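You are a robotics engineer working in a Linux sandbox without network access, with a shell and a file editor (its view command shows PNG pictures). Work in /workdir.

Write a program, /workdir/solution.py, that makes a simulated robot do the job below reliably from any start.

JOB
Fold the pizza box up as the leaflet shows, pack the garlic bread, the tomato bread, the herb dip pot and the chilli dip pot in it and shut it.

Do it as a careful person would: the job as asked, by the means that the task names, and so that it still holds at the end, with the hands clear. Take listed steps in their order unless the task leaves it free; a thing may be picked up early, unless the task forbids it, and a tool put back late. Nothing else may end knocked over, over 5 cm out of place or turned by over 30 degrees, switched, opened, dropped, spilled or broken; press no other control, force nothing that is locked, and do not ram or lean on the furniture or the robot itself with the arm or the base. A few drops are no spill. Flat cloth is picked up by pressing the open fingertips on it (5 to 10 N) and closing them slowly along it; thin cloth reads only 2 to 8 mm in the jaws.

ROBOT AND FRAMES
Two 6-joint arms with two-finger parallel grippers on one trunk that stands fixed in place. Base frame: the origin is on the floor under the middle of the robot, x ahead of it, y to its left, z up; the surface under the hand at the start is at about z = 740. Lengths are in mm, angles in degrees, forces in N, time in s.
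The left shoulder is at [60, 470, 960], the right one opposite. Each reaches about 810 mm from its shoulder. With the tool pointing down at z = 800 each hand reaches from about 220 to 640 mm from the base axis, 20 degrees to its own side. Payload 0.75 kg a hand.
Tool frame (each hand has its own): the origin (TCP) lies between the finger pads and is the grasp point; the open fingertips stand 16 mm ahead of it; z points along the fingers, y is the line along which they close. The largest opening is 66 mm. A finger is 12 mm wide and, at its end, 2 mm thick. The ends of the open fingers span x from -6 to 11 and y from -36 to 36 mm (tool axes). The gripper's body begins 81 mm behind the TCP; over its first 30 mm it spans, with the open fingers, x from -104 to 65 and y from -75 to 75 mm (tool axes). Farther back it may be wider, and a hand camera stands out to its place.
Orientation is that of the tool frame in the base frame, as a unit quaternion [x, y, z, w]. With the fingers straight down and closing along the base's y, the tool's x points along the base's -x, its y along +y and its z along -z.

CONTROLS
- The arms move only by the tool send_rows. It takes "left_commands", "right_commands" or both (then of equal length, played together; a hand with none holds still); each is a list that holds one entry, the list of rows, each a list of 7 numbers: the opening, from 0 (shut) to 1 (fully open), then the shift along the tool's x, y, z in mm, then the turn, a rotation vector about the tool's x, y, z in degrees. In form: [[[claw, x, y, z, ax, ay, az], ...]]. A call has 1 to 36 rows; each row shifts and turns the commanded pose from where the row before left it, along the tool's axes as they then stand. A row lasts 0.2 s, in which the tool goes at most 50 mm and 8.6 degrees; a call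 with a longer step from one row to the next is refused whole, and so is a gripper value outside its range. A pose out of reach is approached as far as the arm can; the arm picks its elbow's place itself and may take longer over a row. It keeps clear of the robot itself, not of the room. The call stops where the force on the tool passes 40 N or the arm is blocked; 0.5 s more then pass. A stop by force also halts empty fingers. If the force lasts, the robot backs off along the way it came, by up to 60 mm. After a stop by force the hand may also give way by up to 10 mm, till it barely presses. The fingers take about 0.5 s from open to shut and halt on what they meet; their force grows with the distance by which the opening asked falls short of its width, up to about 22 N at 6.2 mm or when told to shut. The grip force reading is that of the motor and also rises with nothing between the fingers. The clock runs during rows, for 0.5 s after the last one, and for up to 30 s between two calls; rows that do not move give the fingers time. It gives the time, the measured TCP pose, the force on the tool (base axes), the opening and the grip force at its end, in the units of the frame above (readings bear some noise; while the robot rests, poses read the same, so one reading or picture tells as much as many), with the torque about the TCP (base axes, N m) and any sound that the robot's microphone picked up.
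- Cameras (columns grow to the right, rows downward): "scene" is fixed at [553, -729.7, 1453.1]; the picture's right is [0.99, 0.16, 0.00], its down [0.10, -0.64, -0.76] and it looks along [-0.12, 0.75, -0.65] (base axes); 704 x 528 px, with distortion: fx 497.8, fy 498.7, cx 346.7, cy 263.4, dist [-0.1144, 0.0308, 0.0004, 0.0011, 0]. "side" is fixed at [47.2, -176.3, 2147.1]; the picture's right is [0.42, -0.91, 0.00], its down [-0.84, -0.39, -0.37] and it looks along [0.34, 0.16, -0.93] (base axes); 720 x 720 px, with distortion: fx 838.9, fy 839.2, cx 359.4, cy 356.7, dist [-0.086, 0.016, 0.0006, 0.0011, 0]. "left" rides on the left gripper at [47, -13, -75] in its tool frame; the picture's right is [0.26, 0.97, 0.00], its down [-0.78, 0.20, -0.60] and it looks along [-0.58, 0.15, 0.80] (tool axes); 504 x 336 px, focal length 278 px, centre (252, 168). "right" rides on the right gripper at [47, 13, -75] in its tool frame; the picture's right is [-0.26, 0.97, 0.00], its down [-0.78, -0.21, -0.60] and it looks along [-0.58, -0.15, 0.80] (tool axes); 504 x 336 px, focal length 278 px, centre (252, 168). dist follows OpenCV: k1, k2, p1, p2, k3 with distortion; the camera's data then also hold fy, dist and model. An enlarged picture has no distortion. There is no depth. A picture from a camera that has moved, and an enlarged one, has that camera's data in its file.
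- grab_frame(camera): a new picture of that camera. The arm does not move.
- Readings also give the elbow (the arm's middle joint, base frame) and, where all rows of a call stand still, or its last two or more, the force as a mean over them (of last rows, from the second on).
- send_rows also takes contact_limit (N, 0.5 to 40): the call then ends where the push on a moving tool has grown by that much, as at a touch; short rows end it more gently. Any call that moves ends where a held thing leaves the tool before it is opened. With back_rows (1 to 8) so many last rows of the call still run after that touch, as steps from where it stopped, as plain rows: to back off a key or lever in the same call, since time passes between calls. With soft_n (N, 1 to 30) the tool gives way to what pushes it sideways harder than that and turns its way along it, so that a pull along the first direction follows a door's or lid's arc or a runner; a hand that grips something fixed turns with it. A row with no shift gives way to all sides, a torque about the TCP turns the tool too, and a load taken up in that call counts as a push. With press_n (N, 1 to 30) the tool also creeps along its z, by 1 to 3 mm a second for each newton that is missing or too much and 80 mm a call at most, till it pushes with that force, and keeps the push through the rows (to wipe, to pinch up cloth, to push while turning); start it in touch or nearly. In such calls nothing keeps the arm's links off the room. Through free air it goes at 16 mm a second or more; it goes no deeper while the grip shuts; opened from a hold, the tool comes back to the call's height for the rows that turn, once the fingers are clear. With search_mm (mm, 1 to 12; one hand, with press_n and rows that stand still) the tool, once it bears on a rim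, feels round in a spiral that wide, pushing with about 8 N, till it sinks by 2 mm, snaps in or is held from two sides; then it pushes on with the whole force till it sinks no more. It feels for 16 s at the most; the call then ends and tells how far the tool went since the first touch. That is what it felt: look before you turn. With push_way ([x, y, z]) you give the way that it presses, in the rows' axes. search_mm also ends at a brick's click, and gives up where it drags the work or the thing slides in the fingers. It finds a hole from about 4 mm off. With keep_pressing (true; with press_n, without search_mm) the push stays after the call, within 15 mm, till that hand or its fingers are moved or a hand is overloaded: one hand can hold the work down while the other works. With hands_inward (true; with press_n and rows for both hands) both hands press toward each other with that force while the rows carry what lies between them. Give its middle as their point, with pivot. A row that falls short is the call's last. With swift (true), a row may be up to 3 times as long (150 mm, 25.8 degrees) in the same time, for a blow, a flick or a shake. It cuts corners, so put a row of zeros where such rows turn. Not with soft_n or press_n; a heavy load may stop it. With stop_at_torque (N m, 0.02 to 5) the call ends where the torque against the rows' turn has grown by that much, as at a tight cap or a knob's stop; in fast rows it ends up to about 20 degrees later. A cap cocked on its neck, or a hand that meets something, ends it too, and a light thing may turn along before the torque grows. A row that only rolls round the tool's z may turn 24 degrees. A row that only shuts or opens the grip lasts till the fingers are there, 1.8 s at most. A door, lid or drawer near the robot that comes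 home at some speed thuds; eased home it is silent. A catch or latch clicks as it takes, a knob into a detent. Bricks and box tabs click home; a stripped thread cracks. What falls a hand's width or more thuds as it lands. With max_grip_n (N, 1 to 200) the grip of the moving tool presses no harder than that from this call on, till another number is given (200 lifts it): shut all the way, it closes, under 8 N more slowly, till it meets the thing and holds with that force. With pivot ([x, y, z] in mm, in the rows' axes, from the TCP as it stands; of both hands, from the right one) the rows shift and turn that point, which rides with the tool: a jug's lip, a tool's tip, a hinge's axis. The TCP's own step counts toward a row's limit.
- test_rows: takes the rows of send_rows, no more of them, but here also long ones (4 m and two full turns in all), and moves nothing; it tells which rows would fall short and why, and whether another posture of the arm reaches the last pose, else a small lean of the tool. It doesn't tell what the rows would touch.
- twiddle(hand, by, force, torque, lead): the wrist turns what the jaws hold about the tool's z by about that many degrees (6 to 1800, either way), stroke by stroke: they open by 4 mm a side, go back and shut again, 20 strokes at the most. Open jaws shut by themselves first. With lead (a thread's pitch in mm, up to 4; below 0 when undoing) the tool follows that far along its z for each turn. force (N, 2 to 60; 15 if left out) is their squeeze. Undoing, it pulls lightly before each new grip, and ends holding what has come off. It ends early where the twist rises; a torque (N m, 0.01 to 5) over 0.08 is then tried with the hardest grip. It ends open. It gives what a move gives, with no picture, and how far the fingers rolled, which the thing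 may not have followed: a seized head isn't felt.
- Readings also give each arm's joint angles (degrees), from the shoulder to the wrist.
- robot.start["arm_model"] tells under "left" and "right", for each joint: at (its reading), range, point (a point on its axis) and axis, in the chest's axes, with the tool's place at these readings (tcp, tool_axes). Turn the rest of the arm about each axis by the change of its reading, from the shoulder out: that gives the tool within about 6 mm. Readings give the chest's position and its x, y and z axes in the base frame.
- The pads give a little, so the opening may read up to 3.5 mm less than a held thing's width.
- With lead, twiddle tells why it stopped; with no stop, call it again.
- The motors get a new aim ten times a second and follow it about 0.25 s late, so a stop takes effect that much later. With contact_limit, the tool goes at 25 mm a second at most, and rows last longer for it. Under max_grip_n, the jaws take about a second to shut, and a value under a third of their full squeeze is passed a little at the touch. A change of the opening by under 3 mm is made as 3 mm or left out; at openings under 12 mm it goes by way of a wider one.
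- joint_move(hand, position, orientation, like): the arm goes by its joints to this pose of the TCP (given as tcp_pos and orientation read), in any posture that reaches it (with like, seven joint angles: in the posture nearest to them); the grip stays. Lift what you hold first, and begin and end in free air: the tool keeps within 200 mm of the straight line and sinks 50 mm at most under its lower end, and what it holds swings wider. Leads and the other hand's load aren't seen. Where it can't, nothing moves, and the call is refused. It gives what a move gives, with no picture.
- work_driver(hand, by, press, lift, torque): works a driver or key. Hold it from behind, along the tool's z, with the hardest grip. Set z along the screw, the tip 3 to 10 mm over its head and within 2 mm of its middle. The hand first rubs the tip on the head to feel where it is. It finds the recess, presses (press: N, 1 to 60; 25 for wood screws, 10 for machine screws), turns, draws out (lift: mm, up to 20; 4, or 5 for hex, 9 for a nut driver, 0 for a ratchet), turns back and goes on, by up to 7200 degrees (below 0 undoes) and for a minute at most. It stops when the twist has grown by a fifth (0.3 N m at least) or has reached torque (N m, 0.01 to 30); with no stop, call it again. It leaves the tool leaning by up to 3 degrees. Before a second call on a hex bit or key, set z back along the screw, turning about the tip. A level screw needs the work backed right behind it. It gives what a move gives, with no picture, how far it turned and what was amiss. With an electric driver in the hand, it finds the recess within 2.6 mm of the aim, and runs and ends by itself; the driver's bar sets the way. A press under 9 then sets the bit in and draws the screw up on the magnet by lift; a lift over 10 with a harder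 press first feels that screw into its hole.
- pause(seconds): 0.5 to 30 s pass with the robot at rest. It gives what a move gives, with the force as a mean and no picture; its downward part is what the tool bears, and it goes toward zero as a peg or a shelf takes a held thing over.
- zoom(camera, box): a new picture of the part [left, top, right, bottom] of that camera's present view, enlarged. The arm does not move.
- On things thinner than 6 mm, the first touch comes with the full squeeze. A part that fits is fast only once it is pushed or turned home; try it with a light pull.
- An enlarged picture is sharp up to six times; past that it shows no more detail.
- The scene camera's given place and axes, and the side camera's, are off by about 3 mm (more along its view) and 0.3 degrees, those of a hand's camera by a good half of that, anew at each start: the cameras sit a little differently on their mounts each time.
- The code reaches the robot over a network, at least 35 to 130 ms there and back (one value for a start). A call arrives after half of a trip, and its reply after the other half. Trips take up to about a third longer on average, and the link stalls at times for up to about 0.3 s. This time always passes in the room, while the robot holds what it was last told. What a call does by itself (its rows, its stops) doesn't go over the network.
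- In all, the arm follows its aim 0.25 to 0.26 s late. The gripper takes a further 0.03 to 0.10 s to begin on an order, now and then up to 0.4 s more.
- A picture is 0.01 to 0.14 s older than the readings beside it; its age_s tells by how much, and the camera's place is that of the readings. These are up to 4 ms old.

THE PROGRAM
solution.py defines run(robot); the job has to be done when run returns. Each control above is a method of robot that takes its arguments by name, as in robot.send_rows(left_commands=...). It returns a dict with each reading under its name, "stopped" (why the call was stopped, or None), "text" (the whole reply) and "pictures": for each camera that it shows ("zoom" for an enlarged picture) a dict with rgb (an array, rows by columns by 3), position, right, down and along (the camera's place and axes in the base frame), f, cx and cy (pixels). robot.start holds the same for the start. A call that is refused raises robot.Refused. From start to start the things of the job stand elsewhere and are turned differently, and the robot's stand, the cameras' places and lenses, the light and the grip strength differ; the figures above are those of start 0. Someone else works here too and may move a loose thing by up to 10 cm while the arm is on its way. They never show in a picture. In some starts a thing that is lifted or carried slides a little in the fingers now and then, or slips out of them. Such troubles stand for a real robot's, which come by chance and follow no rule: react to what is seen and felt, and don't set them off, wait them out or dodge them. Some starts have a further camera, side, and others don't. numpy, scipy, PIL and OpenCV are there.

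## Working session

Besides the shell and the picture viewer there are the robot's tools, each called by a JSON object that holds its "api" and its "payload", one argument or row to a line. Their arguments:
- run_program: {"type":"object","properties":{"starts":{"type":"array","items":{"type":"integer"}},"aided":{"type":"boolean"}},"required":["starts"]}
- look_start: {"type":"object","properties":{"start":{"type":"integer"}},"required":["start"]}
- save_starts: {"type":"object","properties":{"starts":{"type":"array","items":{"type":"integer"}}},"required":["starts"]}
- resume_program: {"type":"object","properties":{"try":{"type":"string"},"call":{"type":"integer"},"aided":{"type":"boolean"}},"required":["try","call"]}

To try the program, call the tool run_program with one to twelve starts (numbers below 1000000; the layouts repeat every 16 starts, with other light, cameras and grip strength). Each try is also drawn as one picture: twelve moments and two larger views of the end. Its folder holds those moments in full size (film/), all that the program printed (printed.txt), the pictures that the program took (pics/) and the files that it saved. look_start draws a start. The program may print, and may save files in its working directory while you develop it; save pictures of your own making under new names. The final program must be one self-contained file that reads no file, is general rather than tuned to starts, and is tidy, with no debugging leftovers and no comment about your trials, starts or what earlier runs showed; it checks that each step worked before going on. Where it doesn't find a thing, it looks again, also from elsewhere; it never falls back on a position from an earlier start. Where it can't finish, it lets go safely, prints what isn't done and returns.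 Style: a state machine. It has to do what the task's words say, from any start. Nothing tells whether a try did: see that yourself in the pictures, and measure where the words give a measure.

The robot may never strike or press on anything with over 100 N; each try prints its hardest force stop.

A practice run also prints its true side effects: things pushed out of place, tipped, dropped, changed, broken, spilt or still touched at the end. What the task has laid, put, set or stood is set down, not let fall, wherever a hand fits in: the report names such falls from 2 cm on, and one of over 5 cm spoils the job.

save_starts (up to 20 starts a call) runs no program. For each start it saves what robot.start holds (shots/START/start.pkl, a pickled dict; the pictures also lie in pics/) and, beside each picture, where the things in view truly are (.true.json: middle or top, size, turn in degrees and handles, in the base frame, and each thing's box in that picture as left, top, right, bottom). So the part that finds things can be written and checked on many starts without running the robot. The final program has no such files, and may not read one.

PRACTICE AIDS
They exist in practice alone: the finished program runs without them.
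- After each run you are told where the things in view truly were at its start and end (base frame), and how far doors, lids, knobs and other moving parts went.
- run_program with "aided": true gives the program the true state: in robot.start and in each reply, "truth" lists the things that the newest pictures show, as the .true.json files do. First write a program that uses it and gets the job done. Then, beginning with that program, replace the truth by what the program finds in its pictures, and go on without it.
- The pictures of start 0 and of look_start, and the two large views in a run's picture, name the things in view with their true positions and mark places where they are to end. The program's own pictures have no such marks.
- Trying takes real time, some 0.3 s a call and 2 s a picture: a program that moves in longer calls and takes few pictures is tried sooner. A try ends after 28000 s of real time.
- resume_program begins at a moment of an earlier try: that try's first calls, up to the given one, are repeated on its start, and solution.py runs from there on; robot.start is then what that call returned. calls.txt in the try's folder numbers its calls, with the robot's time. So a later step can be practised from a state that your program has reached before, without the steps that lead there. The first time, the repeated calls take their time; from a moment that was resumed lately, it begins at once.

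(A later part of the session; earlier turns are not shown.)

```bash
cd /workdir && cat src/e_arm.py
```

```text
# ---------------------------------------------------------------------- arms

OPEN = 66.0
TIP = vec(3, 0, 14)
NO_PUSH = np.zeros(3)
# A station: place, axes, opening, push, and the longest step and the fewest rows on the way there.
At = namedtuple("At", "p R gap push step rows", defaults=(None, None, None, None, None, 1))
FINGER_EDGES = np.array([
    [(7.2, -33.5, 18.53), (-3.77, -33.5, 19.04), Y], [(8.81, 33.5, 14.93), (-1.34, 33.5, 14.91), -Y],
    [(-3.94, -33.6, 16.75), (-9.79, -35, -5.29), Y], [(-1.85, 33.6, 13.43), (-8.19, 35, -6.59), -Y],
    [(5.89, -35.5, 21.54), (11.73, -42, -1.56), X], [(9.28, 34, 13.21), (16.03, 38, -11.88), X]])
# The hand as balls (place from the fingertips, radius): first the shut fingers, then the body.
HAND_BALLS = np.array([(0, s * y, z, r) for s in (1, -1) for y, z, r in ((2, -4, 5), (4, -20, 9), (7, -42, 15), (9, -68, 22))]
                      + [(2, -55, -104, 24), (2, 0, -104, 25), (2, 55, -104, 24), (47, 0, -100, 27),
                         (-50, 0, -135, 27), (-97, 0, -135, 29), (0, 0, -150, 35), (0, 0, -205, 40)], float)
FINGERS = 8
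RADII = np.r_[HAND_BALLS[:, 3], [36] * 5]


class Arm:
    """One arm. Its poses are those of the point midway between the fingertips, as they truly stand."""

    def __init__(self, rig, name):
        self.rig, self.name = rig, name
        self.side = 1 if name == "left" else -1
        self.shoulder = vec(*rig.reading["chest position"]) + rig.reading["arm_model"][name]["point"][1]
        self.error = np.zeros(len(ERROR_SPREAD))
        self.mount = np.zeros(3)
        self.aim = self.lead = self.joints()
        self.sent = self.read_pose()
        self.heading, self.trim = np.zeros(6), np.zeros(6)
        self.gap, self.push = OPEN, NO_PUSH

    def read(self, what):
        return np.array(self.rig.reading[f"{self.name}_{what}"], float)

    def width(self):
        return float(self.read("gripper_width"))

    def read_pose(self):
        return self.read("tcp_pos"), Rotation.from_quat(self.read("orientation")).as_matrix()

    def joints(self):
        rough = np.radians(np.delete(self.read("joint angles"), 2)) * MIRROR[self.name]
        fine = inverse(self.shoulder, *self.read_pose(), rough)
        return fine if fine is not None and np.abs(fine - rough).max() < 0.02 else rough

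    def pose_at(self, q):
        p, R = forward(self.shoulder, q, self.error)
        return p + R @ TIP, R

    def pose(self):
        return self.pose_at(self.joints())

    def aimed(self):
        return self.pose_at(self.aim)

    def balls(self, q, gap):
        """The middles of the balls that stand for hand and forearm."""
        elbow, wrist, tcp, R, _ = links(self.shoulder, q, self.error)
        hand = HAND_BALLS[:, :3] + TIP
        hand[:FINGERS, 1] += np.sign(hand[:FINGERS, 1]) * gap / 2
        return np.r_[tcp + hand @ R.T, wrist + np.outer([0.2, 0.4, 0.6, 0.8, 1], elbow - wrist)]

    def solve(self, p, R, like=None, rounds=3):
        """The joint readings at which the fingertips stand at a pose, or None if there are none."""
        offsets = np.radians(self.error[:6])
        q = vec(0, 0, 0, 0, 1, 0) if like is None else like
        tcp, flange = p - R @ TIP, R @ from_rotvec(self.error[18:]).T
        for i in range(rounds):
            tcp = tcp + p - self.pose_at(q)[0] if i else tcp
            q = inverse(self.shoulder, tcp, flange, q + offsets)
            if q is None:
                return None
            q = q - offsets
        return q if np.all(q > LOW + 0.03) and np.all(q < HIGH - 0.03) else None

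    def command_for(self, q, push=NO_PUSH):
        """The pose to ask for so that the joints come to q in spite of weight and friction."""
        give = give_way(self.shoulder, q, push)
        lead = q + give
        self.heading = np.where(np.abs(lead - self.lead) > 2e-4, np.sign(lead - self.lead), self.heading)
        self.heading[1:3] = np.where(np.abs(give) > 0.003, np.sign(give), self.heading)[1:3]
        self.aim, self.lead, self.push = q, lead, push
        sag, friction = sag_and_friction(self.shoulder, q)
        return forward(self.shoulder, lead - sag + friction * self.heading + self.trim)

    def rows_to(self, q, gap, push):
        p, R = self.command_for(q, push)
        p0, R0 = self.sent
        w = rotvec(R0.T @ R)
        n = int(max(np.linalg.norm(p - p0) / 49, np.linalg.norm(w) / 8.5)) + 1
        self.sent, self.gap = (p, R), gap
        return [[float(np.clip(gap / OPEN, 0, 1)), *((R0 @ from_rotvec(w * i / n)).T @ (p - p0) / n).tolist(),
                 *(w / n).tolist()] for i in range(n)]

    def line(self, way, step=25, start=None):
        """Joint readings, openings and pushes along straight lines through a list of stations."""
        (q, gap, push), path = start or (self.aim, self.gap, self.push), []
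        p0, R0 = self.pose_at(q)
        for station in way:
            p, R, end_gap, end_push = (old if new is None else new for old, new in zip((p0, R0, gap, push), station))
            w = rotvec(R0.T @ R)
            n = int(max(np.linalg.norm(p - p0) / (station.step or step), np.linalg.norm(w) / 6,
                        np.linalg.norm(end_push - push) / 8, station.rows - 1)) + 1
            for t in np.arange(1, n + 1) / n:
                q = self.solve(p0 + t * (p - p0), R0 @ from_rotvec(t * w), q)
                if q is None:
                    raise Trouble(f"the {self.name} arm cannot reach {np.round(p)}")
                path.append((q, gap + t * (end_gap - gap), push + t * (end_push - push)))
            p0, R0, gap, push = p, R, end_gap, end_push
        return path

    def sweep(self, start, q, gap, pace=1.0):
        """The same along a straight line in the joints."""
        poses = [self.pose_at(start + t * (q - start)) for t in np.linspace(0, 1, 9)]
        length = sum(max(np.linalg.norm(b[0] - a[0]) / 36, np.linalg.norm(rotvec(a[1].T @ b[1])) / 7)
                     for a, b in zip(poses, poses[1:]))
        n = int(length / pace) + 2
        return [(start + t * (q - start), gap, NO_PUSH) for t in np.arange(1, n + 1) / n]

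    def move(self, *way, step=25, **options):
        self.rig.play({self: self.line(way, step)}, **options)

    def grip(self, gap, rows=1, **options):
        self.rig.play({self: [(self.aim, gap, self.push)] * rows}, **options)

    def leave(self, gap=None, up=60, **options):
        """Stops pushing, sets the opening and goes straight up."""
        self.move(At(gap=gap, push=NO_PUSH, rows=3), At(self.aimed()[0] + up * Z), **options)

    def settle(self, within=0.8):
        """Takes out what is left between the aim and the readings. The hand must be free."""
        for _ in range(3):
            miss = self.aim - self.joints()
            if np.linalg.norm(self.pose()[0] - self.aimed()[0]) < within:
                break
            matters = np.abs(miss) > np.radians([0.04, 0.04, 0.06, 0.12, 0.12, 0.5])
            self.heading = np.where(matters, np.sign(miss), self.heading)
            self.trim = np.clip(self.trim + 0.8 * miss * matters, -0.012, 0.012)
            self.grip(self.gap)

    def resync(self):
        """After a stop the commanded pose is not known: sets it anew where the hand stands."""
        self.aim = self.lead = self.joints()
        self.heading, self.trim = np.zeros(6), np.zeros(6)
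        self.sent = p, R = self.command_for(self.aim)
        try:
            self.rig.call("joint_move", hand=self.name, position=p.tolist(),
                          orientation=Rotation.from_matrix(R).as_quat().tolist(),
                          like=np.insert(np.degrees(self.aim * MIRROR[self.name]), 2, 0).tolist())
        except self.rig.robot.Refused:
            self.sent = self.read_pose()

    def shot(self):
        """A picture from the hand's camera, with the camera's place in the tool's frame, and the joints."""
        view = View(self.rig.call("grab_frame", camera=self.name)["pictures"][self.name])
        p, R = self.read_pose()
        view.doubt = vec(0.4, 0.4, 1.2)
        return view.placed(R.T @ (view.p - p), R.T @ view.R), self.joints()

    def in_room(self, view, q):
        p, R = forward(self.shoulder, q, self.error)
        return view.placed(p + R @ (view.p + self.mount), R @ view.R)

    def view(self):
        return self.in_room(*self.shot())

    def find_mount(self, views):
        """Measures where the camera sits from the outline of the open fingers in its pictures."""
        mirror = vec(1, self.side, 1)
        t = np.linspace(0.12, 0.88, 10)[:, None]
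        P = np.concatenate([a + t * (b - a) for a, b, _ in FINGER_EDGES]) * mirror
        along = np.repeat([unit(b - a) for a, b, _ in FINGER_EDGES], len(t), 0) * mirror
        out = np.repeat(FINGER_EDGES[:, 2], len(t), 0) * mirror
        bright = np.percentile([v.rgb.max(-1) for v in views], 70, axis=0).astype(np.float32)
        dark = -cv2.GaussianBlur(bright, (0, 0), 0.7)
        view = views[0].placed(np.mean([v.p for v in views], 0), views[0].R)
        x = np.zeros(3)
        for reach in (18, 10, 5, 3):
            q, n = view.placed(view.p + x, view.R).normals(P, along, out)
            offset, found = steepest(*falls(dark, np.zeros(dark.shape), q, n, reach), 15)
            hits = q + offset[:, None] * n
            for _ in range(4):
                r, J = jacobian(lambda x: ((view.placed(view.p + x, view.R).project(P) - hits) * n).sum(1), x)
                w = found / (1 + (4 * r / reach)**2)
                x = x - np.linalg.solve(J.T @ (J * w[:, None]) + 0.05 * np.eye(3), J.T @ (w * r))
        self.mount = x

    def calibrate(self, shots, blank):
        """Fits the arm's build errors to pictures of the flat blank. Returns how many pictures agree."""
        self.find_mount([view for view, _ in shots])
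        for reaches, spread in (((45, 32, 22, 14, 8, 5, 3), (12, 5)), ((20, 12, 6, 3), (8, 2.5)), ((6, 3, 3), (6, 1.5))):
            sightings = []
            for view, q in shots:
                tcp, R = forward(self.shoulder, q, self.error)
                x, information, count = fit_camera(self.in_room(view, q), blank, tcp, reaches, spread)
                if count > 28:
                    doubt = np.linalg.inv(information + 1e-4 * np.eye(6)) + np.diag(np.repeat([0.35, 0.1], 3)**2)
                    weight = np.linalg.cholesky(np.linalg.inv(doubt)).T
                    sightings.append((q, tcp + x[:3], from_rotvec(x[3:]) @ R, weight))
            if not sightings:
                return 0

            def misfit(e):
                poses = [forward(self.shoulder, q, e) for q, *_ in sightings]
                return np.concatenate([weight @ np.r_[p - tcp, rotvec(R @ seen.T)]
                                       for (p, R), (_, tcp, seen, weight) in zip(poses, sightings)] + [e / ERROR_SPREAD])

            fit = least_squares(misfit, self.error, loss="soft_l1", max_nfev=25)
            self.error = fit.x
        misses = np.linalg.norm(fit.fun[:6 * len(sightings)].reshape(-1, 6), axis=1)
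        DEBUG(self.name, "calib", misses, self.error, self.mount)
        return int((misses < 5).sum())


def fit_camera(view, box, about, reaches, spread):
    """Shifts and turns a camera about a point till the box's outline fits its picture.

    Returns the correction, its information matrix and how many edge points fit."""
    x, prior = np.zeros(6), np.diag(1 / np.repeat(spread, 3)**2)
    for reach in reaches:
        seen = view.moved(x, about)
        edges = box.edges(seen)
        offset, found = find_edges(seen, edges, reach)
        found &= edges.outer
        P, n, hits = edges.P[found], edges.n[found], (edges.q + offset[:, None] * edges.n)[found]
        for _ in range(4):
            r, J = jacobian(lambda x: ((view.moved(x, about).project(P) - hits) * n).sum(1), x)
            w = 1 / (1 + (6 * r / reach)**2)**2 / (0.17 * reach)**2
            information = J.T @ (J * w[:, None])
            x = x - np.linalg.solve(information + prior, J.T @ (w * r) + prior @ x)
    return x, information, int((np.abs(r) < 0.8).sum())


class Rig:
    """The robot: its newest readings and its two arms."""

    def __init__(self, robot):
        self.robot, self.reading = robot, robot.start
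        self.clicks = 0
        self.left, self.right = self.arms = [Arm(self, name) for name in HANDS]

    def call(self, control, **arguments):
        reply = getattr(self.robot, control)(**arguments)
        if "left_tcp_pos" in reply:
            self.reading = reply
        self.clicks += sum(line.count("click") for line in reply["text"].split("\n") if line.startswith("heard"))
        return reply

    def wait(self, seconds):
        self.call("pause", seconds=seconds)

    def play(self, paths, **options):
        """Plays joint paths of one arm or both."""
        rows = {arm: [] for arm in paths}
        for i in range(max(map(len, paths.values()))):
            parts = {arm: arm.rows_to(*path[min(i, len(path) - 1)]) for arm, path in paths.items()}
            for arm, part in parts.items():
                rows[arm] += part + [[part[-1][0]] + [0.0] * 6] * (max(map(len, parts.values())) - len(part))
        for i in range(0, max(map(len, rows.values())), 36):
            commands = {f"{arm.name}_commands": [r[i:i + 36]] for arm, r in rows.items()}
            stopped = self.call("send_rows", **commands, **options)["stopped"]
            if stopped:
                for arm in self.arms:
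                    arm.gap = arm.gap if arm.gap == 0 else arm.width()
                    arm.resync()
                raise Trouble(f"the move was stopped: {stopped}")
```

```bash
cd /workdir && cat src/f_work.py
```

```text
# ------------------------------------------------- planning, looking and holding

# A move that one arm may make in several postures. `options` lists (cost, posture), `way(posture, box)`
# gives its stations in the room, and the balls from index `shun` on have to keep clear of the box.
Move = namedtuple("Move", "arm options way shun but", defaults=(FINGERS, None))
Choice = namedtuple("Choice", "score room posture")
Hold = namedtuple("Hold", "hand spot gap force options")
NO_CHOICE = Choice(-np.inf, -1, None)
TOUCHING = len(RADII) - 1


def across(out, leans=(0, 8, 16, 24, 32)):
    """Postures that close along `out`, with the wrist leaning to either side."""
    return [(0.6 * abs(lean), turn(out, lean) @ axes(s * cross(out, Z)))
            for s in (1, -1) for lean in sorted({*leans, *(-x for x in leans)})]


def on_box(arm, options, way, shun=FINGERS):
    """A move whose stations are given in the box's frame."""
    return Move(arm, options, lambda posture, box: box.place(way(posture)), shun)


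def corner_lift(R):
    """How much higher than its lowest corner the middle of a leaning fingertip is."""
    return 5.5 * abs(R[2, 0]) * Z


HOLDS = {
    "lid's end": Hold("right", vec(0, -300, 3), 50, 20, [(0.3 * lean + 6 * (s > 0), axes(s * Y, -lean * Y))
                                                         for s in (1, -1) for lean in (10, 20, 30)]),
    "front": Hold("left", vec(0, 170, 3), 50, 20, [(0, axes(s * Y, 15 * Y)) for s in (1, -1)]),
    "floor from behind": Hold("right", vec(0, -55, 2), 12, 18, [(0.3 * t, turn(Y, -t) @ axes(-Y, -lean * Y))
                                                                for lean in (25, 32, 39) for t in (0, 10, 20)]),
    "floor from the front": Hold("left", vec(0, -60, 3.5), 0, 20, [(c, turn(X, -38) @ R) for c, R in across(Y, (0, 8))]),
    "lid": Hold("left", vec(0, -155, 0), 10, 18, [(0.3 * abs(lean - 40), axes(-Y, lean * Y)) for lean in (35, 40, 45)]),
}


class Worker:
    """What the robot knows of box and room, and the moves that all steps of the job share."""

    def __init__(self, robot):
        self.rig = Rig(robot)
        self.left, self.right = self.rig.arms
        self.scene = View(robot.start["pictures"]["scene"])
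        self.room = Room()
        self.box = None
        self.unsure = {}
        self.holding = None
        self.locked = False

    def other(self, arm):
        return self.right if arm is self.left else self.left

    def go(self, arm, *way, **options):
        arm.move(*self.box.place(way), **options)

    # Planning

    def obstacles(self, arm, box, with_other=True):
        other = self.other(arm)
        return None if box is None else box.surface(), other.balls(other.aim, other.gap) if with_other else None

    def clearance(self, arm, q, gap, obstacles, shun=0, but=None):
        """The least distance of an arm from table, room, box and other arm."""
        balls, (surface, others) = arm.balls(q, gap), obstacles
        least = min(self.room.clearance(balls, RADII, but), (balls[:, 2] - RADII - TABLE)[FINGERS:].min())
        if surface is not None:
            least = min(least, (cdist(balls[shun:], surface).min(1) - RADII[shun:]).min())
        if others is not None:
            least = min(least, (cdist(balls, others) - RADII - RADII[:, None]).min())
        return least

    def choose(self, move, box, with_other=True):
        """The posture that leaves the most room, in the joints and around the arm, for its cost."""
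        best, obstacles = NO_CHOICE, self.obstacles(move.arm, box, with_other)
        for cost, posture in sorted(move.options, key=lambda option: option[0]):
            q, room = None, 22
            for station in move.way(posture, box):
                if room <= max(best.score + cost, 0):
                    break
                q = move.arm.solve(station.p, station.R, q, rounds=2)
                if q is None:
                    room = -1
                    break
                room = min(room, np.degrees(min((q - LOW).min(), (HIGH - q).min(), q[4] - 0.09, 0.8 * (q[2] - 0.4))))
                gap = OPEN if station.gap is None else station.gap
                room = min(room, self.clearance(move.arm, q, gap, obstacles, move.shun, move.but) + 3)
            if room > max(best.score + cost, 0):
                best = Choice(room - cost, room, posture)
        return best

    def posture_for(self, move):
        choice = self.choose(move, self.box)
        if choice is NO_CHOICE:
            raise Trouble(f"the {move.arm.name} arm has no room for its move")
        DEBUG("   posture", move.arm.name, round(choice.room), round(choice.room - choice.score))
        return choice.posture

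    def swing(self, arm, goal, lowest=85):
        """Goes up, across and down to a station in the room, high enough to clear everything."""
        obstacles, best = self.obstacles(arm, self.box), (-np.inf, None)
        gap = arm.gap if goal.gap is None else goal.gap
        for via, height in [(via, height) for via in (False, True) for height in range(lowest, 300, 45)]:
            ends = [self.above(arm, *arm.aimed(), height, arm.aim), self.above(arm, goal.p, goal.R, height, None)]
            if ends[0] is None or ends[1] is None:
                continue
            stops = [ends[0][1], *([self.home_joints(arm)] if via else []), ends[1][1]]
            room = min(min(self.clearance(arm, q, gap, obstacles), arm.pose_at(q)[0][2] - TABLE - 25)
                       for a, b in zip(stops, stops[1:]) for q, _, _ in arm.sweep(a, b, gap, 1.3))
            if room > best[0]:
                best = (room, ends[0][0], stops)
            if room > 14:
                break
        room, top, stops = best
        DEBUG(*(["   swing", arm.name, room] if room < 14 else []))
        if room < -4:
            raise Trouble(f"the {arm.name} arm has no free way to {np.round(goal.p)}")
        path = arm.line([At(top, push=NO_PUSH)])
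        for a, b in zip([path[-1][0], *stops[1:]], stops[1:]):
            path += arm.sweep(a, b, gap)
        arm.trim = np.zeros(6)
        self.rig.play({arm: path + arm.line([At(goal.p)], start=path[-1])})

    @staticmethod
    def above(arm, p, R, height, like):
        """A place that the arm can reach at that height, over p if it can, and its joints there."""
        p = vec(p[0], p[1], max(p[2], TABLE + height))
        for back in range(0, 61, 12):
            place = p + back * unit((arm.shoulder - p) * [1, 1, 0])
            q = arm.solve(place, R, like)
            if q is not None and (q[2] > 0.35 or like is not None):
                return place, q
        return None

    @staticmethod
    def home_joints(arm):
        return arm.solve(vec(310, 440 * arm.side, TABLE + 260), axes(X))

    def park(self, arm):
        if np.abs(arm.aim - self.home_joints(arm)).max() > 0.05:
            self.swing(arm, At(*arm.pose_at(self.home_joints(arm)), OPEN), 130)

    def arrange(self, moves, inset):
        """Moves the box, if need be, to where the moves can be made, `inset` from the table's edge or more."""
        def rate(box):
            choices = []
            for move in moves:
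                choices.append(self.choose(move, box, with_other=False))
                if choices[-1] is NO_CHOICE:
                    break
            return min(c.room for c in choices), sum(min(c.room, 14) - 0.3 * (c.room - c.score) for c in choices)

        nearest = max(self.room.edge + inset, 385)
        for attempt in range(3):
            here = self.box
            room, score = rate(here) if here.origin[0] > nearest - 8 and abs(here.yaw) < 7 else (-1, -np.inf)
            if room > (6 if attempt == 0 else 2):
                return
            places = [here.at(x, y, 0) for x in nearest + vec(0, 20, 45) for y in range(50, 250, 15)]
            rated = [(rate(box)[1] - 0.02 * np.linalg.norm(box.origin - here.origin), box)
                     for box in places if self.can_slide(box)]
            gain, goal = max(rated + [(score + 2, here)], key=lambda pair: pair[0])
            if gain == -np.inf:
                raise NoRoom("there is no place for the box that suits the next move")
            if goal is here:
                return
            self.slide_box(goal)

    def can_slide(self, goal):
        """Whether the box, on its way there, keeps clear of what else is on the table."""
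        rooms = [self.room.clearance(Box(self.box.state + t * (goal.state - self.box.state)).surface())
                 for t in (0, 0.33, 0.67, 1)]
        return min(rooms[1:3]) > min(rooms[0] - 2, 5) and rooms[3] > 8

    def slide_box(self, goal):
        """Drags the box by its floor or, once it is locked, takes it along by its front wall."""
        DEBUG("slide", self.box.state[:3], "to", goal.state[:3])
        arm, spot, gap = (self.left, vec(0, 93, 27), 30) if self.locked else (self.left, vec(0, 20, CARD), 56)

        def station(R):
            return At(spot + corner_lift(R), R, gap)

        self.release()
        self.park(self.right)
        move = Move(arm, across(Y) if self.locked else across(X) + across(Y),
                    lambda R, box: box.place([station(R)]) + goal.place([station(R)]))
        R = self.hover(move)
        start, end = move.way(R, self.box)
        if self.locked:
            arm.move(start)
            self.pinch(arm, "the front wall", 5)
            arm.move(end._replace(gap=0), step=10)
            arm.settle(2)
        else:
            arm.move(At(start.p + 6 * Z), start._replace(step=3), At(push=-10 * Z))
            arm.move(end._replace(push=4 * unit(end.p - start.p) - 10 * Z, rows=8), At(push=-10 * Z), step=7)
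        self.box = goal
        arm.leave(gap)
        self.inspect(arm, 25)

    # Looking

    def look(self, arm, leeway=4):
        """Brings the box up to date from a picture of a hand's camera."""
        seen = track([arm.view()], self.box, leeway, self.unsure)
        DEBUG_LOOK(self, arm, seen, leeway)
        if seen.count / max(seen.share, 0.01) < 15 and leeway < 10:
            return
        if seen.share < 0.65:
            raise Trouble("the box does not look as expected")
        self.box, self.unsure = seen.box, {}

    def face(self, arm, target, heading, distance=290):
        """Brings a hand's camera to look down at a place in the room, along a level heading if it can."""
        def way(posture, box):
            spin, lean, farther = posture
            R = axes(turn(Z, spin) @ heading, lean * unit((arm.shoulder - target) * [1, 1, 0]))
            sight = R @ unit(vec(-0.5, 0.1 * arm.side, 0.85))
            return [At(target - (distance + farther) * sight + R @ vec(-44, 13 * arm.side, 89), R, OPEN)]

        move = Move(arm, [(abs(spin) / 5 + lean / 3 + farther / 10, (spin, lean, farther)) for lean in (0, 15, 30)
                          for spin in (0, 25, -25, 50, -50, 90, -90) for farther in (0, 60, 120)], way, 0)
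        self.swing(arm, way(self.posture_for(move), self.box)[0])

    def inspect(self, arm, leeway=10, target=None):
        """Looks at the box from its own end of the table."""
        target = target or ((0, 80, 10) if arm is self.left else (0, -240, 10))
        self.face(arm, self.box.P(*target), -arm.side * self.box.V, 290 if arm is self.left else 320)
        self.look(arm, leeway)

    def scene_view(self):
        view = View(self.rig.call("grab_frame", camera="scene")["pictures"]["scene"])
        view.doubt = vec(3, 3, 3)
        return view.placed(self.scene.p, self.scene.R)

    def find_box_again(self):
        """Looks for the box with both hands and the scene camera, doubting the creases last worked on."""
        self.park(self.left)
        self.park(self.right)
        views = [self.scene_view()]
        for arm, v in ((self.left, 40), (self.right, -150)):
            self.face(arm, self.box.P(0, v, 0), -arm.side * self.box.V, 400)
            views.append(arm.view())
            self.park(arm)
        doubted = {name: (angle, max(spread, 15)) for name, (angle, spread) in self.unsure.items()}
        seen = track(views, self.box, 25, doubted)
        if seen.share < 0.8:
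            doubted = {**{name: (self.box[name], 15) for name in NAMES if self.box[name]}, **doubted}
            seen = max(seen, track(views, search_near(views, seen.box), 20, doubted), key=lambda s: s.count)
        DEBUG_LOOK(self, None, seen, 25, views)
        self.box, self.unsure = seen.box, {}

    # Holding and getting ready

    def pinch(self, arm, what, least=0.8, **options):
        arm.grip(0, max_grip_n=200, **options)
        DEBUG("   pinch", what, arm.width())
        if arm.width() < least:
            raise Trouble(f"the {arm.name} hand has missed {what}")

    def hold_move(self, name):
        hold = HOLDS[name]
        return on_box(getattr(self.rig, hold.hand), hold.options, lambda R: [
            At(hold.spot + corner_lift(R) + up * Z, R, hold.gap) for up in (70, 0)])

    def hold(self, name):
        """Has one hand press a part of the box on the table."""
        self.release()
        move = self.hold_move(name)
        over, down = move.way(self.posture_for(move), self.box)
        self.swing(move.arm, over)
        self.holding = name
        move.arm.move(At(down.p + 5 * Z), down._replace(step=3), At(push=-HOLDS[name].force * Z))
        if name == "lid":
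            self.box, self.unsure["base"] = self.box.folded({"back wall": 0, "lid": 0}), (6, 8)

    def release(self):
        if self.holding:
            name, self.holding = self.holding, None
            if name == "lid":
                self.box = self.box.folded({"base": 0})
                self.unsure.pop("base", None)
                self.unsure.update({"back wall": (15, 12), "lid": (-2, 6)})
            getattr(self.rig, HOLDS[name].hand).leave(up=75)

    def hover(self, move, up=60):
        """Chooses a posture, goes over the move's first station and looks. Returns the posture."""
        posture = self.posture_for(move)
        first = move.way(posture, self.box)[0]
        self.swing(move.arm, first._replace(p=first.p + up * Z, gap=OPEN))
        self.look(move.arm, 10 if self.unsure else 4)
        first = move.way(posture, self.box)[0]
        move.arm.move(At(first.p + up * Z, first.R, first.gap))
        return posture

    def prepare(self, move, hold=None, inset=95, also=(), up=60):
        """Gets box and other hand ready for a move, and hovers over its first station."""
        self.arrange([move, *also] + ([self.hold_move(hold)] if hold else []), inset)
        if hold != self.holding or not hold:
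            self.release()
            self.park(move.arm if hold else self.other(move.arm))
            if hold:
                self.hold(hold)
        return self.hover(move, up)

    def back_off(self):
        """After trouble: lets go of the box and draws both hands clear."""
        for arm in self.rig.arms:
            p, R = arm.aimed()
            if np.abs(arm.aim - self.home_joints(arm)).max() > 0.05:
                arm.move(At(gap=min(arm.width() + 16, OPEN), push=NO_PUSH, rows=3), max_grip_n=200)
                clear = self.above(arm, p - 45 * R[:, 2], R, 0, arm.aim)
                if clear:
                    arm.move(At(clear[0]), step=10)
        self.release()
```

```bash
cd /workdir && cat src/g_fold.py
```

```text
# ------------------------------------------------------------------- folding

# Where on its crease each panel is worked, and how far it reaches from there.
CREASES = {"near wall": (vec(-91.5, 20, 1.5), 48), "far wall": (vec(91.5, 20, 1.5), 48),
           "near wing": (vec(-87.2, -262, 1.5), 39.8), "far wing": (vec(87.2, -262, 1.5), 39.8),
           "inner wall": (vec(0, 151.3, 1.5), 47.4), "flap": (vec(0, -327.5, 1.5), 38.3)}


def heading(angle, out=Y):
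    """The way along a panel that has risen from `out` by an angle, and the way out of its outer face."""
    return out * cos(angle) + Z * sin(angle), out * sin(angle) - Z * cos(angle)


def on_inner_wall(wall, slope, r, off):
    """A point r along the inner wall and `off` outside it, given the slopes of front wall and inner wall."""
    along, outside = heading(slope)
    return vec(0, 96.3, 1.5) + 47.7 * heading(wall)[0] + 7 * heading((wall + slope) / 2)[0] + r * along + off * outside


def on_lid(wall, lid, s, off=0):
    """A point s along the lid and `off` outside it, given the angles of back wall and lid."""
    along, outside = heading(wall + lid, -Y)
    return vec(0, -96.5, 1.5) + 48 * heading(wall, -Y)[0] + s * along + off * outside


class Folder(Worker):
    """The ways of folding card."""

    def pry(self, arm, name, hold=None):
        """Lifts a flat panel a little: one finger presses behind its crease, the other levers its edge up."""
        (crease, length), out = CREASES[name], PANELS[name][1]

        def lever(R, roll, width):
            T = turn(cross(out, Z), roll)
            return At(crease + (length - 61.5) * out + 1.5 * Z + corner_lift(R) + T @ out * width / 2, T @ R)

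        R = self.prepare(on_box(arm, across(out), lambda R: [lever(R, -2.6, OPEN), lever(R, 22, 58), lever(R, 44, 40)]), hold)
        start = lever(R, -2.6, OPEN)
        self.go(arm, At(start.p + 6 * Z))
        arm.settle()
        self.go(arm, start._replace(step=4), At(push=-22 * Z))
        self.unsure[name] = (20, 10)
        arm.grip(0, max_grip_n=12)
        for roll in (2, 8, 18, 30, 44):
            DEBUG_W(arm)
            if arm.width() < 30:
                break
            self.go(arm, lever(R, roll, arm.width()))
        DEBUG_W(arm, True)
        arm.move(At(gap=OPEN, push=-8 * Z, rows=3), max_grip_n=200)
        p = arm.aimed()[0] + 12 * self.box.B @ out
        arm.move(At(push=NO_PUSH), At(p + 20 * Z), At(p + 60 * Z))

    def bend(self, arm, name, past, seconds, rest, hold=None, deepest=26):
        """Pinches a raised panel, stands it up and rolls it `past` the upright for some seconds."""
        (crease, length), out = CREASES[name], PANELS[name][1]

        def pinched(R, angle, roll=0):
            along, outside = heading(angle, out)
            depth = min(deepest, length * sin(max(self.box[name], 14)) - 8)
            width = (depth * cos(angle) + CARD) / sin(angle)
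            T = turn(cross(out, Z), roll)
            p = length * along + 1.5 * outside - out * width / 2 - depth * Z
            return At(crease + T @ p, T @ R, min(width + 22, OPEN))

        def way(R):
            return [pinched(R, max(self.box[name], 14))] + [pinched(R, 90, roll) for roll in (0, past / 2, past)]

        R = self.prepare(on_box(arm, across(out), way), hold)
        self.go(arm, way(R)[0])
        arm.settle(1.5)
        self.unsure[name] = (rest, 14)
        arm.grip(0, max_grip_n=200)
        rising = [pinched(R, angle) for angle in np.linspace(max(self.box[name], 14), 90, 8)[1:]]
        rolling = [pinched(R, 90, roll) for roll in np.linspace(0, past, 2 + past // 7)]
        self.go(arm, *(s._replace(gap=0, push=-3 * Z) for s in rising + rolling))
        DEBUG_W(arm, True)
        if seconds:
            self.rig.wait(seconds)
        self.go(arm, *(s._replace(gap=0) for s in rolling[-2::-1]))
        arm.leave(40)

    def press_over(self, arm, name, end, hold):
        """Presses a panel that stands about half way over on to its parent, so that it rests a little past upright."""
        crease, out = CREASES[name][0], PANELS[name][1]

        def pressing(R, angle, share=1.0):
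            along, outside = heading(angle, out)
            return At(crease + 31 * along + 2.5 * outside - 25.5 * out, R, 50, -share * max(angle - 80, 0) * 0.16 * outside)

        def behind(R):
            edge = CREASES[name][1] * cos(min(self.box[name], 80)) + 8
            return At(crease + (edge - 25.5) * out + max(33 * sin(self.box[name]) - 7, 8) * Z, R, 50)

        R = self.prepare(on_box(arm, across(out), lambda R: [behind(R), pressing(R, 90), pressing(R, end)]), hold)
        self.unsure[name] = (97, 14)
        self.go(arm, behind(R))
        self.go(arm, *(pressing(R, angle) for angle in np.linspace(80, end, 10)), step=6)
        DEBUG_MISS(self, arm)
        self.rig.wait(8)
        self.go(arm, *(pressing(R, angle, 0.5) for angle in np.linspace(end, 70, 8)[1:]))
        arm.leave()

    def ear_move(self, arm, name):
        """Pinching an ear from above and turning the hand about its crease."""
        out, ahead = SIDES[name.split()[0]] * X, PANELS[name][1]

        def turned(posture, angle, gap=None):
            flip, lean, tilt = posture
            T = turn(cross(out, ahead), angle)
            R = turn(Y, -tilt) @ turn(X, lean) @ T @ axes(flip * ahead)
            slack, inward = 6 + 30 * abs(R[2, 1]), T @ -out
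            p = 94.6 * out + 93.2 * ahead + 30 * Z + 44 * T @ ahead + inward * (slack - 3) / 4 + 16 * R[:, 2]
            return At(p, R, gap or slack, inward * angle / 100)

        options = [(0.6 * abs(lean) + tilt, (flip, lean * -arm.side, tilt))
                   for flip in (1, -1) for lean in (0, 8, 16, 24, 30, -10) for tilt in (0, 8)]
        return on_box(arm, options, lambda posture: [turned(posture, 0, 24)] + [
            turned(posture, angle) for angle in (30, 60, 90, 120, 152)]), turned

    def turn_ear(self, arm, name, hold):
        move, turned = self.ear_move(arm, name)
        posture = self.prepare(move, hold, inset=72)
        start, wall = min(self.box[name], 90), PANELS[name][0]
        self.go(arm, turned(posture, start, 30 if start else 24)._replace(push=NO_PUSH))
        arm.settle(1.5)
        self.unsure.update({name: (88, 20), wall: (self.box[wall] - 3, 6)})
        self.go(arm, turned(posture, start)._replace(rows=2), *(turned(posture, a) for a in np.linspace(start, 152, 16)[1:]))
        self.rig.wait(7)
        self.go(arm, *(turned(posture, angle) for angle in np.linspace(152, 90, 5)[1:]))
        arm.leave(24)

    def lift_front(self):
        """Pinches the inner wall's edge and draws the front wall up by it."""
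        arm = self.left

        def pinched(R, wall, slope, width):
            depth = on_inner_wall(*first(), 47.7, 1.5)[2] - 8
            return At(on_inner_wall(wall, slope, 47.7, 1.5) - Y * width / 2 - min(depth, 14) * Z, R, 0)

        def first():
            wall = self.box["front wall"]
            return wall, max(wall + self.box["wall top"] + self.box["inner wall"], 14)

        def way(R):
            wall, slope = first()
            width = (min(on_inner_wall(wall, slope, 47.7, 1.5)[2] - 8, 14) * cos(slope) + CARD) / sin(slope)
            return [pinched(R, wall, slope, width)._replace(gap=min(width + 20, OPEN))] + [
                pinched(R, *stage) for stage in ((20, 45, 10), (45, 70, 6), (70, 90, 3), (88, 105, 3)) if stage[0] > wall]

        R = self.prepare(on_box(arm, across(Y), way), "floor from behind", 80, self.locking_moves())
        self.go(arm, way(R)[0])
        arm.settle(1.5)
        self.unsure.update({"front wall": (50, 15), "wall top": (9, 3), "inner wall": (15, 8)})
        arm.grip(0, max_grip_n=200)
        self.go(arm, *way(R)[1:], step=6)
        DEBUG_W(arm, True)
        self.rig.wait(5)
        self.go(arm, pinched(R, 65, 80, 3), step=8)
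        arm.leave(OPEN, 40)

    def locking_moves(self):
        """The left hand squeezing the double wall, and the right one lying across its top."""
        def lying(posture):
            lean, spin = posture
            R = turn(Z, spin) @ axes(Y, -lean * Y)
            return [At(vec(-55, 102, 58) + away, R, 0) for away in (vec(0, -100, 62), 14 * Z, 0)]

        return [on_box(self.left, [(0, axes(X)), (5, axes(-X))], lambda R: [At(vec(0, 150, 90), R), At(vec(0, 90, 24), R)]),
                on_box(self.right, [(abs(lean - 72) / 2 - spin / 3, (lean, spin)) for lean in (72, 67)
                                    for spin in (0, -12, -24)], lying, TOUCHING)]

    def roll_front(self):
        """Rolls the inner wall over the ears into the box and leaves the double wall squeezed."""
        arm, (squeezing, lying) = self.left, self.locking_moves()

        def pushing(R, wall, slope, gap=None, force=0, clear=0):
            if slope <= 105:
                tip = on_inner_wall(wall, slope, 47.7, 1.5) + vec(0, 9 + clear, -12)
            else:
                slack = 4 * max(sin(slope), 0) + 3 * np.clip((230 - slope) / 40, 0, 1)
                tip = on_inner_wall(wall, slope, 33, 2.5) + (slack + clear) * Y
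            gap = gap or min(OPEN, (98.5 + 25 * cos(wall) - tip[1]) / cos(15))
            return At(tip + heading(-15)[0] * gap / 2, turn(X, -15) @ R, gap, -force * heading(slope)[1])

        def way(R):
            wall = self.box["front wall"]
            slope = min(wall + self.box["wall top"] + self.box["inner wall"], 180)
            stages = [(65, 85, 50, 1), (75, 105, 50, 1), (80, 120, 60, 2), (80, 135, 66, 2), (80, 150, 66, 2),
                      (80, 165, 66, 3), (80, 180, 66, 4), (80, 195, 56, 4), (80, 210, None, 5), (83, 225, None, 5),
                      (88, 240, None, 5)]
            return [pushing(R, wall, slope, 50 if slope < 105 else OPEN, 0, clear) for clear in (10, 0)] + [
                pushing(R, *stage) for stage in stages if stage[1] > slope + 3]

        R = self.prepare(on_box(arm, squeezing.options, way, TOUCHING), "floor from behind", 80, [lying], 50)
        self.unsure.update({"front wall": (80, 15), "wall top": (50, 25), "inner wall": (50, 25)})
        self.go(arm, way(R)[0])
        self.go(arm, *way(R)[1:], step=6)
        self.go(arm, At(vec(0, 81, 24), R, 34, NO_PUSH, rows=4), At(vec(0, 90, 24), R, 0, rows=6), At(rows=3))
        DEBUG_W(arm, True)
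        if not 4 < arm.width() < 13:
            raise Trouble("the inner wall has not gone in")

    def press_tabs_home(self):
        """With the double wall in the left hand, the right one presses on its top. Tells whether the tabs clicked."""
        left, right, lying = self.left, self.right, self.locking_moves()[1]
        clicks = self.rig.clicks
        left.grip(0, 3, max_grip_n=12)
        self.release()
        far, near, down = lying.way(self.posture_for(lying), self.box)
        right.move(At(right.aimed()[0] - 80 * self.box.V + 30 * Z))
        self.swing(right, far)
        right.move(near)
        right.settle()
        right.move(down._replace(step=3), At(push=-16 * Z, rows=4))
        for force in (24, 32):
            if right.read("contact_force")[2] < 29:
                right.move(At(push=-force * Z, rows=3), At(rows=2))
        DEBUG_MISS(self, right)
        left.grip(0, 3, max_grip_n=200)
        left.grip(14, 4)
        right.move(At(push=NO_PUSH), near, far)
        left.leave(50)
        self.unsure.update({"front wall": (88, 4), "wall top": (80, 6), "inner wall": (100, 20)})
        return self.rig.clicks > clicks

    def press_down(self, spot, out, gap, force, seconds, inset=80):
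        """Presses on a place of the box with the tips of the left hand."""
        arm = self.left
        R = self.prepare(on_box(arm, across(out, (0, 8, 16)), lambda R: [At(spot + corner_lift(R), R, gap)]), inset=inset)
        self.go(arm, At(spot + corner_lift(R) + 12 * Z), At(spot + corner_lift(R), step=4), At(push=-force * Z, rows=3))
        DEBUG_MISS(self, arm)
        self.rig.wait(seconds)
        arm.leave()

    def lift_lid(self):
        """Takes the flap, draws back wall and lid upright, and lays them back for the work on wings and flap."""
        arm = self.right

        def holding(R, wall, lid, pull=0):
            return At(on_lid(wall, lid, 183) + 28 * heading(60, -Y)[0], turn(X, 30) @ R, 0, pull * heading(wall + lid, -Y)[0])

        def way(R):
            edge = on_lid(0, 0, 183) + 38.3 * heading(max(self.box["flap"], 16), -Y)[0]
            return [At(edge + vec(0, 7, -8), turn(X, 20) @ R, 28)] + [
                holding(R, *stage) for stage in ((0, 0), (20, 3, 2), (40, 5, 5), (62, 8, 9), (82, 10, 12))]

        R = self.prepare(on_box(arm, across(Y, (0, 8, 16)), way, TOUCHING), "floor from the front")
        stations = way(R)
        self.go(arm, stations[0])
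        arm.settle(1.5)
        self.unsure.update({"flap": (20, 15)})
        arm.grip(0, max_grip_n=200)
        self.go(arm, stations[1], step=6)
        self.pinch(arm, "the flap")
        self.unsure.update({"back wall": (20, 20), "lid": (0, 10)})
        self.go(arm, *stations[2:], step=12)
        DEBUG_SNAP(self, "lid up")
        self.pinch(arm, "the flap")
        self.go(arm, *(holding(R, *stage) for stage in ((62, 8, 4), (40, 5, 3), (20, 3, 3), (0, 0, 3))), step=12)
        arm.move(At(push=-5 * Z))
        self.unsure = {"flap": (25, 15)}
        self.hold("lid")
        arm.leave(30)

    def prop_lid(self):
        """Lifts the lid by its near wing, so that it stays far enough off the table for a hand to get under it."""
        arm = self.right

        def holding(R, wall, lid, lean, pull=0):
            return At(on_lid(wall, lid, 130, -20) - 83 * X, turn(X, -lean) @ turn(Y, 8) @ R, 0,
                      pull * heading(wall + lid, -Y)[0])

        def way(R):
            wall = self.box["back wall"]
            return [holding(R, wall, self.box["lid"], -22)._replace(gap=30)] + [
                holding(R, *stage) for stage in ((22, 3, -15, 3), (40, 6, -8, 7), (58, 7, -4, 9)) if stage[0] > wall]

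        R = self.prepare(on_box(arm, across(X, (0,)), way, TOUCHING), "floor from the front")
        self.go(arm, way(R)[0])
        self.pinch(arm, "the wing")
        self.go(arm, *way(R)[1:], step=10)
        self.unsure.update({"back wall": (24, 12), "lid": (0, 6)})
        self.rig.wait(8)
        self.go(arm, holding(R, 45, 4, -3), holding(R, 28, 1, -10), step=10)
        arm.leave(30)

    def closing_moves(self):
        """The right hand pushing the lid up and over from below, and the left one keeping the box in place."""
        def pushing(wall, lid, s, lean, gap, force=0):
            return At(on_lid(wall, lid, s, 2.5) - heading(lean)[0] * gap / 2, turn(X, lean) @ axes(X), gap, force * Y)

        def under(_):
            wall = self.box["back wall"] + self.box["lid"] - 8
            stages = [(28, 4, 165, 68, 0), (45, 10, 150, 70, 0), (58, 15, 115, 72, 20), (68, 17, 80, 72, 50, 1),
                      (78, 18, 60, 72, 66, 3), (90, 18, 57, 72, 66, 5)]
            first = pushing(max(wall, 13), 0, 165, 66, 0)
            return [At(first.p + vec(0, -58, 60), turn(X, 55) @ axes(X), 0), At(first.p + vec(0, -50, 8), first.R, 0),
                    first] + [pushing(*stage) for stage in stages if stage[0] > wall + 5]

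        def over(_):
            return [pushing(*stage) for stage in ((90, 38, 54, 62, 66, 6), (90, 55, 52, 50, 66, 6), (90, 66, 54, 42, 66, 3))]

        def stopping(R):
            return [At(vec(0, 93, 27), R, 28)] + [
                At(vec(0, 98.5, z) + heading(180 - lean)[0] * gap / 2, turn(X, -lean) @ R, gap, -force * Y)
                for lean, gap, z, force in ((0, 26, 32, 3), (20, 40, 34, 5), (40, 50, 36, 5), (60, 40, 36, 5), (60, 28, 36, 5))]

        return (on_box(self.left, across(Y, (0,)), stopping, TOUCHING),
                on_box(self.right, [(0, None)], under, TOUCHING), on_box(self.right, [(0, None)], over, TOUCHING))

    def bring_lid_over(self):
        """Pushes the back wall up and the lid over till its wings have entered the box."""
        left, right, (stopping, under, over) = self.left, self.right, self.closing_moves()
        R = self.prepare(stopping, inset=100, also=(under, over))
        pinching, *stop = stopping.way(R, self.box)
        left.move(pinching)
        self.pinch(left, "the front wall", 5)
        left.move(At(push=-6 * Z))
        high, low, *rising = under.way(None, self.box)
        self.swing(right, high, 130)
        right.move(low)
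        self.unsure.update({"back wall": (50, 25), "lid": (20, 20)})
        right.move(*rising, step=8)
        DEBUG_SNAP(self, "wall up")
        left.move(stop[0]._replace(rows=4), *stop[1:])
        for station in over.way(None, self.box):
            self.rig.play({right: right.line([station], 8), left: left.line([At(push=-station.push)])})
        away = At(stop[-1].p + 36 * self.box.V + 10 * Z, push=NO_PUSH)
        self.rig.play({right: right.line([At(push=NO_PUSH)]), left: left.line([away])})
        DEBUG_SNAP(self, "ajar")
        self.unsure.update({"back wall": (89, 3), "lid": (60, 10)})

    def press_lid_shut(self):
        """Presses the lid down from above, so that its flap goes in behind the front wall."""
        arm = self.left

        def way(R):
            wall, lid = self.box["back wall"], self.box["lid"]
            slopes = np.linspace(wall + lid - 6, 180, 8)
            return [At(on_lid(wall, slope - wall, 140, 2) + corner_lift(R), R, 50, -np.interp(slope, [160, 180], [1, 5]) * Z)
                    for slope in slopes]

        R = self.hover(on_box(arm, [(abs(lean - 10) / 3, axes(s * Y, lean * Y)) for s in (1, -1) for lean in (0, 10, 20)],
                              way, TOUCHING), 40)
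        self.unsure.update({"back wall": (88, 4), "lid": (85, 15)})
        self.go(arm, *way(R), step=5)
        DEBUG_MISS(self, arm)
        DEBUG_SNAP(self, "pressed")
        arm.move(At(push=-10 * Z, rows=3))
        DEBUG_MISS(self, arm)
        self.rig.wait(8)
        if np.abs(self.right.aim - self.home_joints(self.right)).max() > 0.05:
            self.right.move(At(self.right.aimed()[0] + self.box.B @ vec(0, -40, 40), push=NO_PUSH))
        arm.move(At(push=NO_PUSH, rows=3), At(arm.aimed()[0] + 90 * Z), step=8)
```

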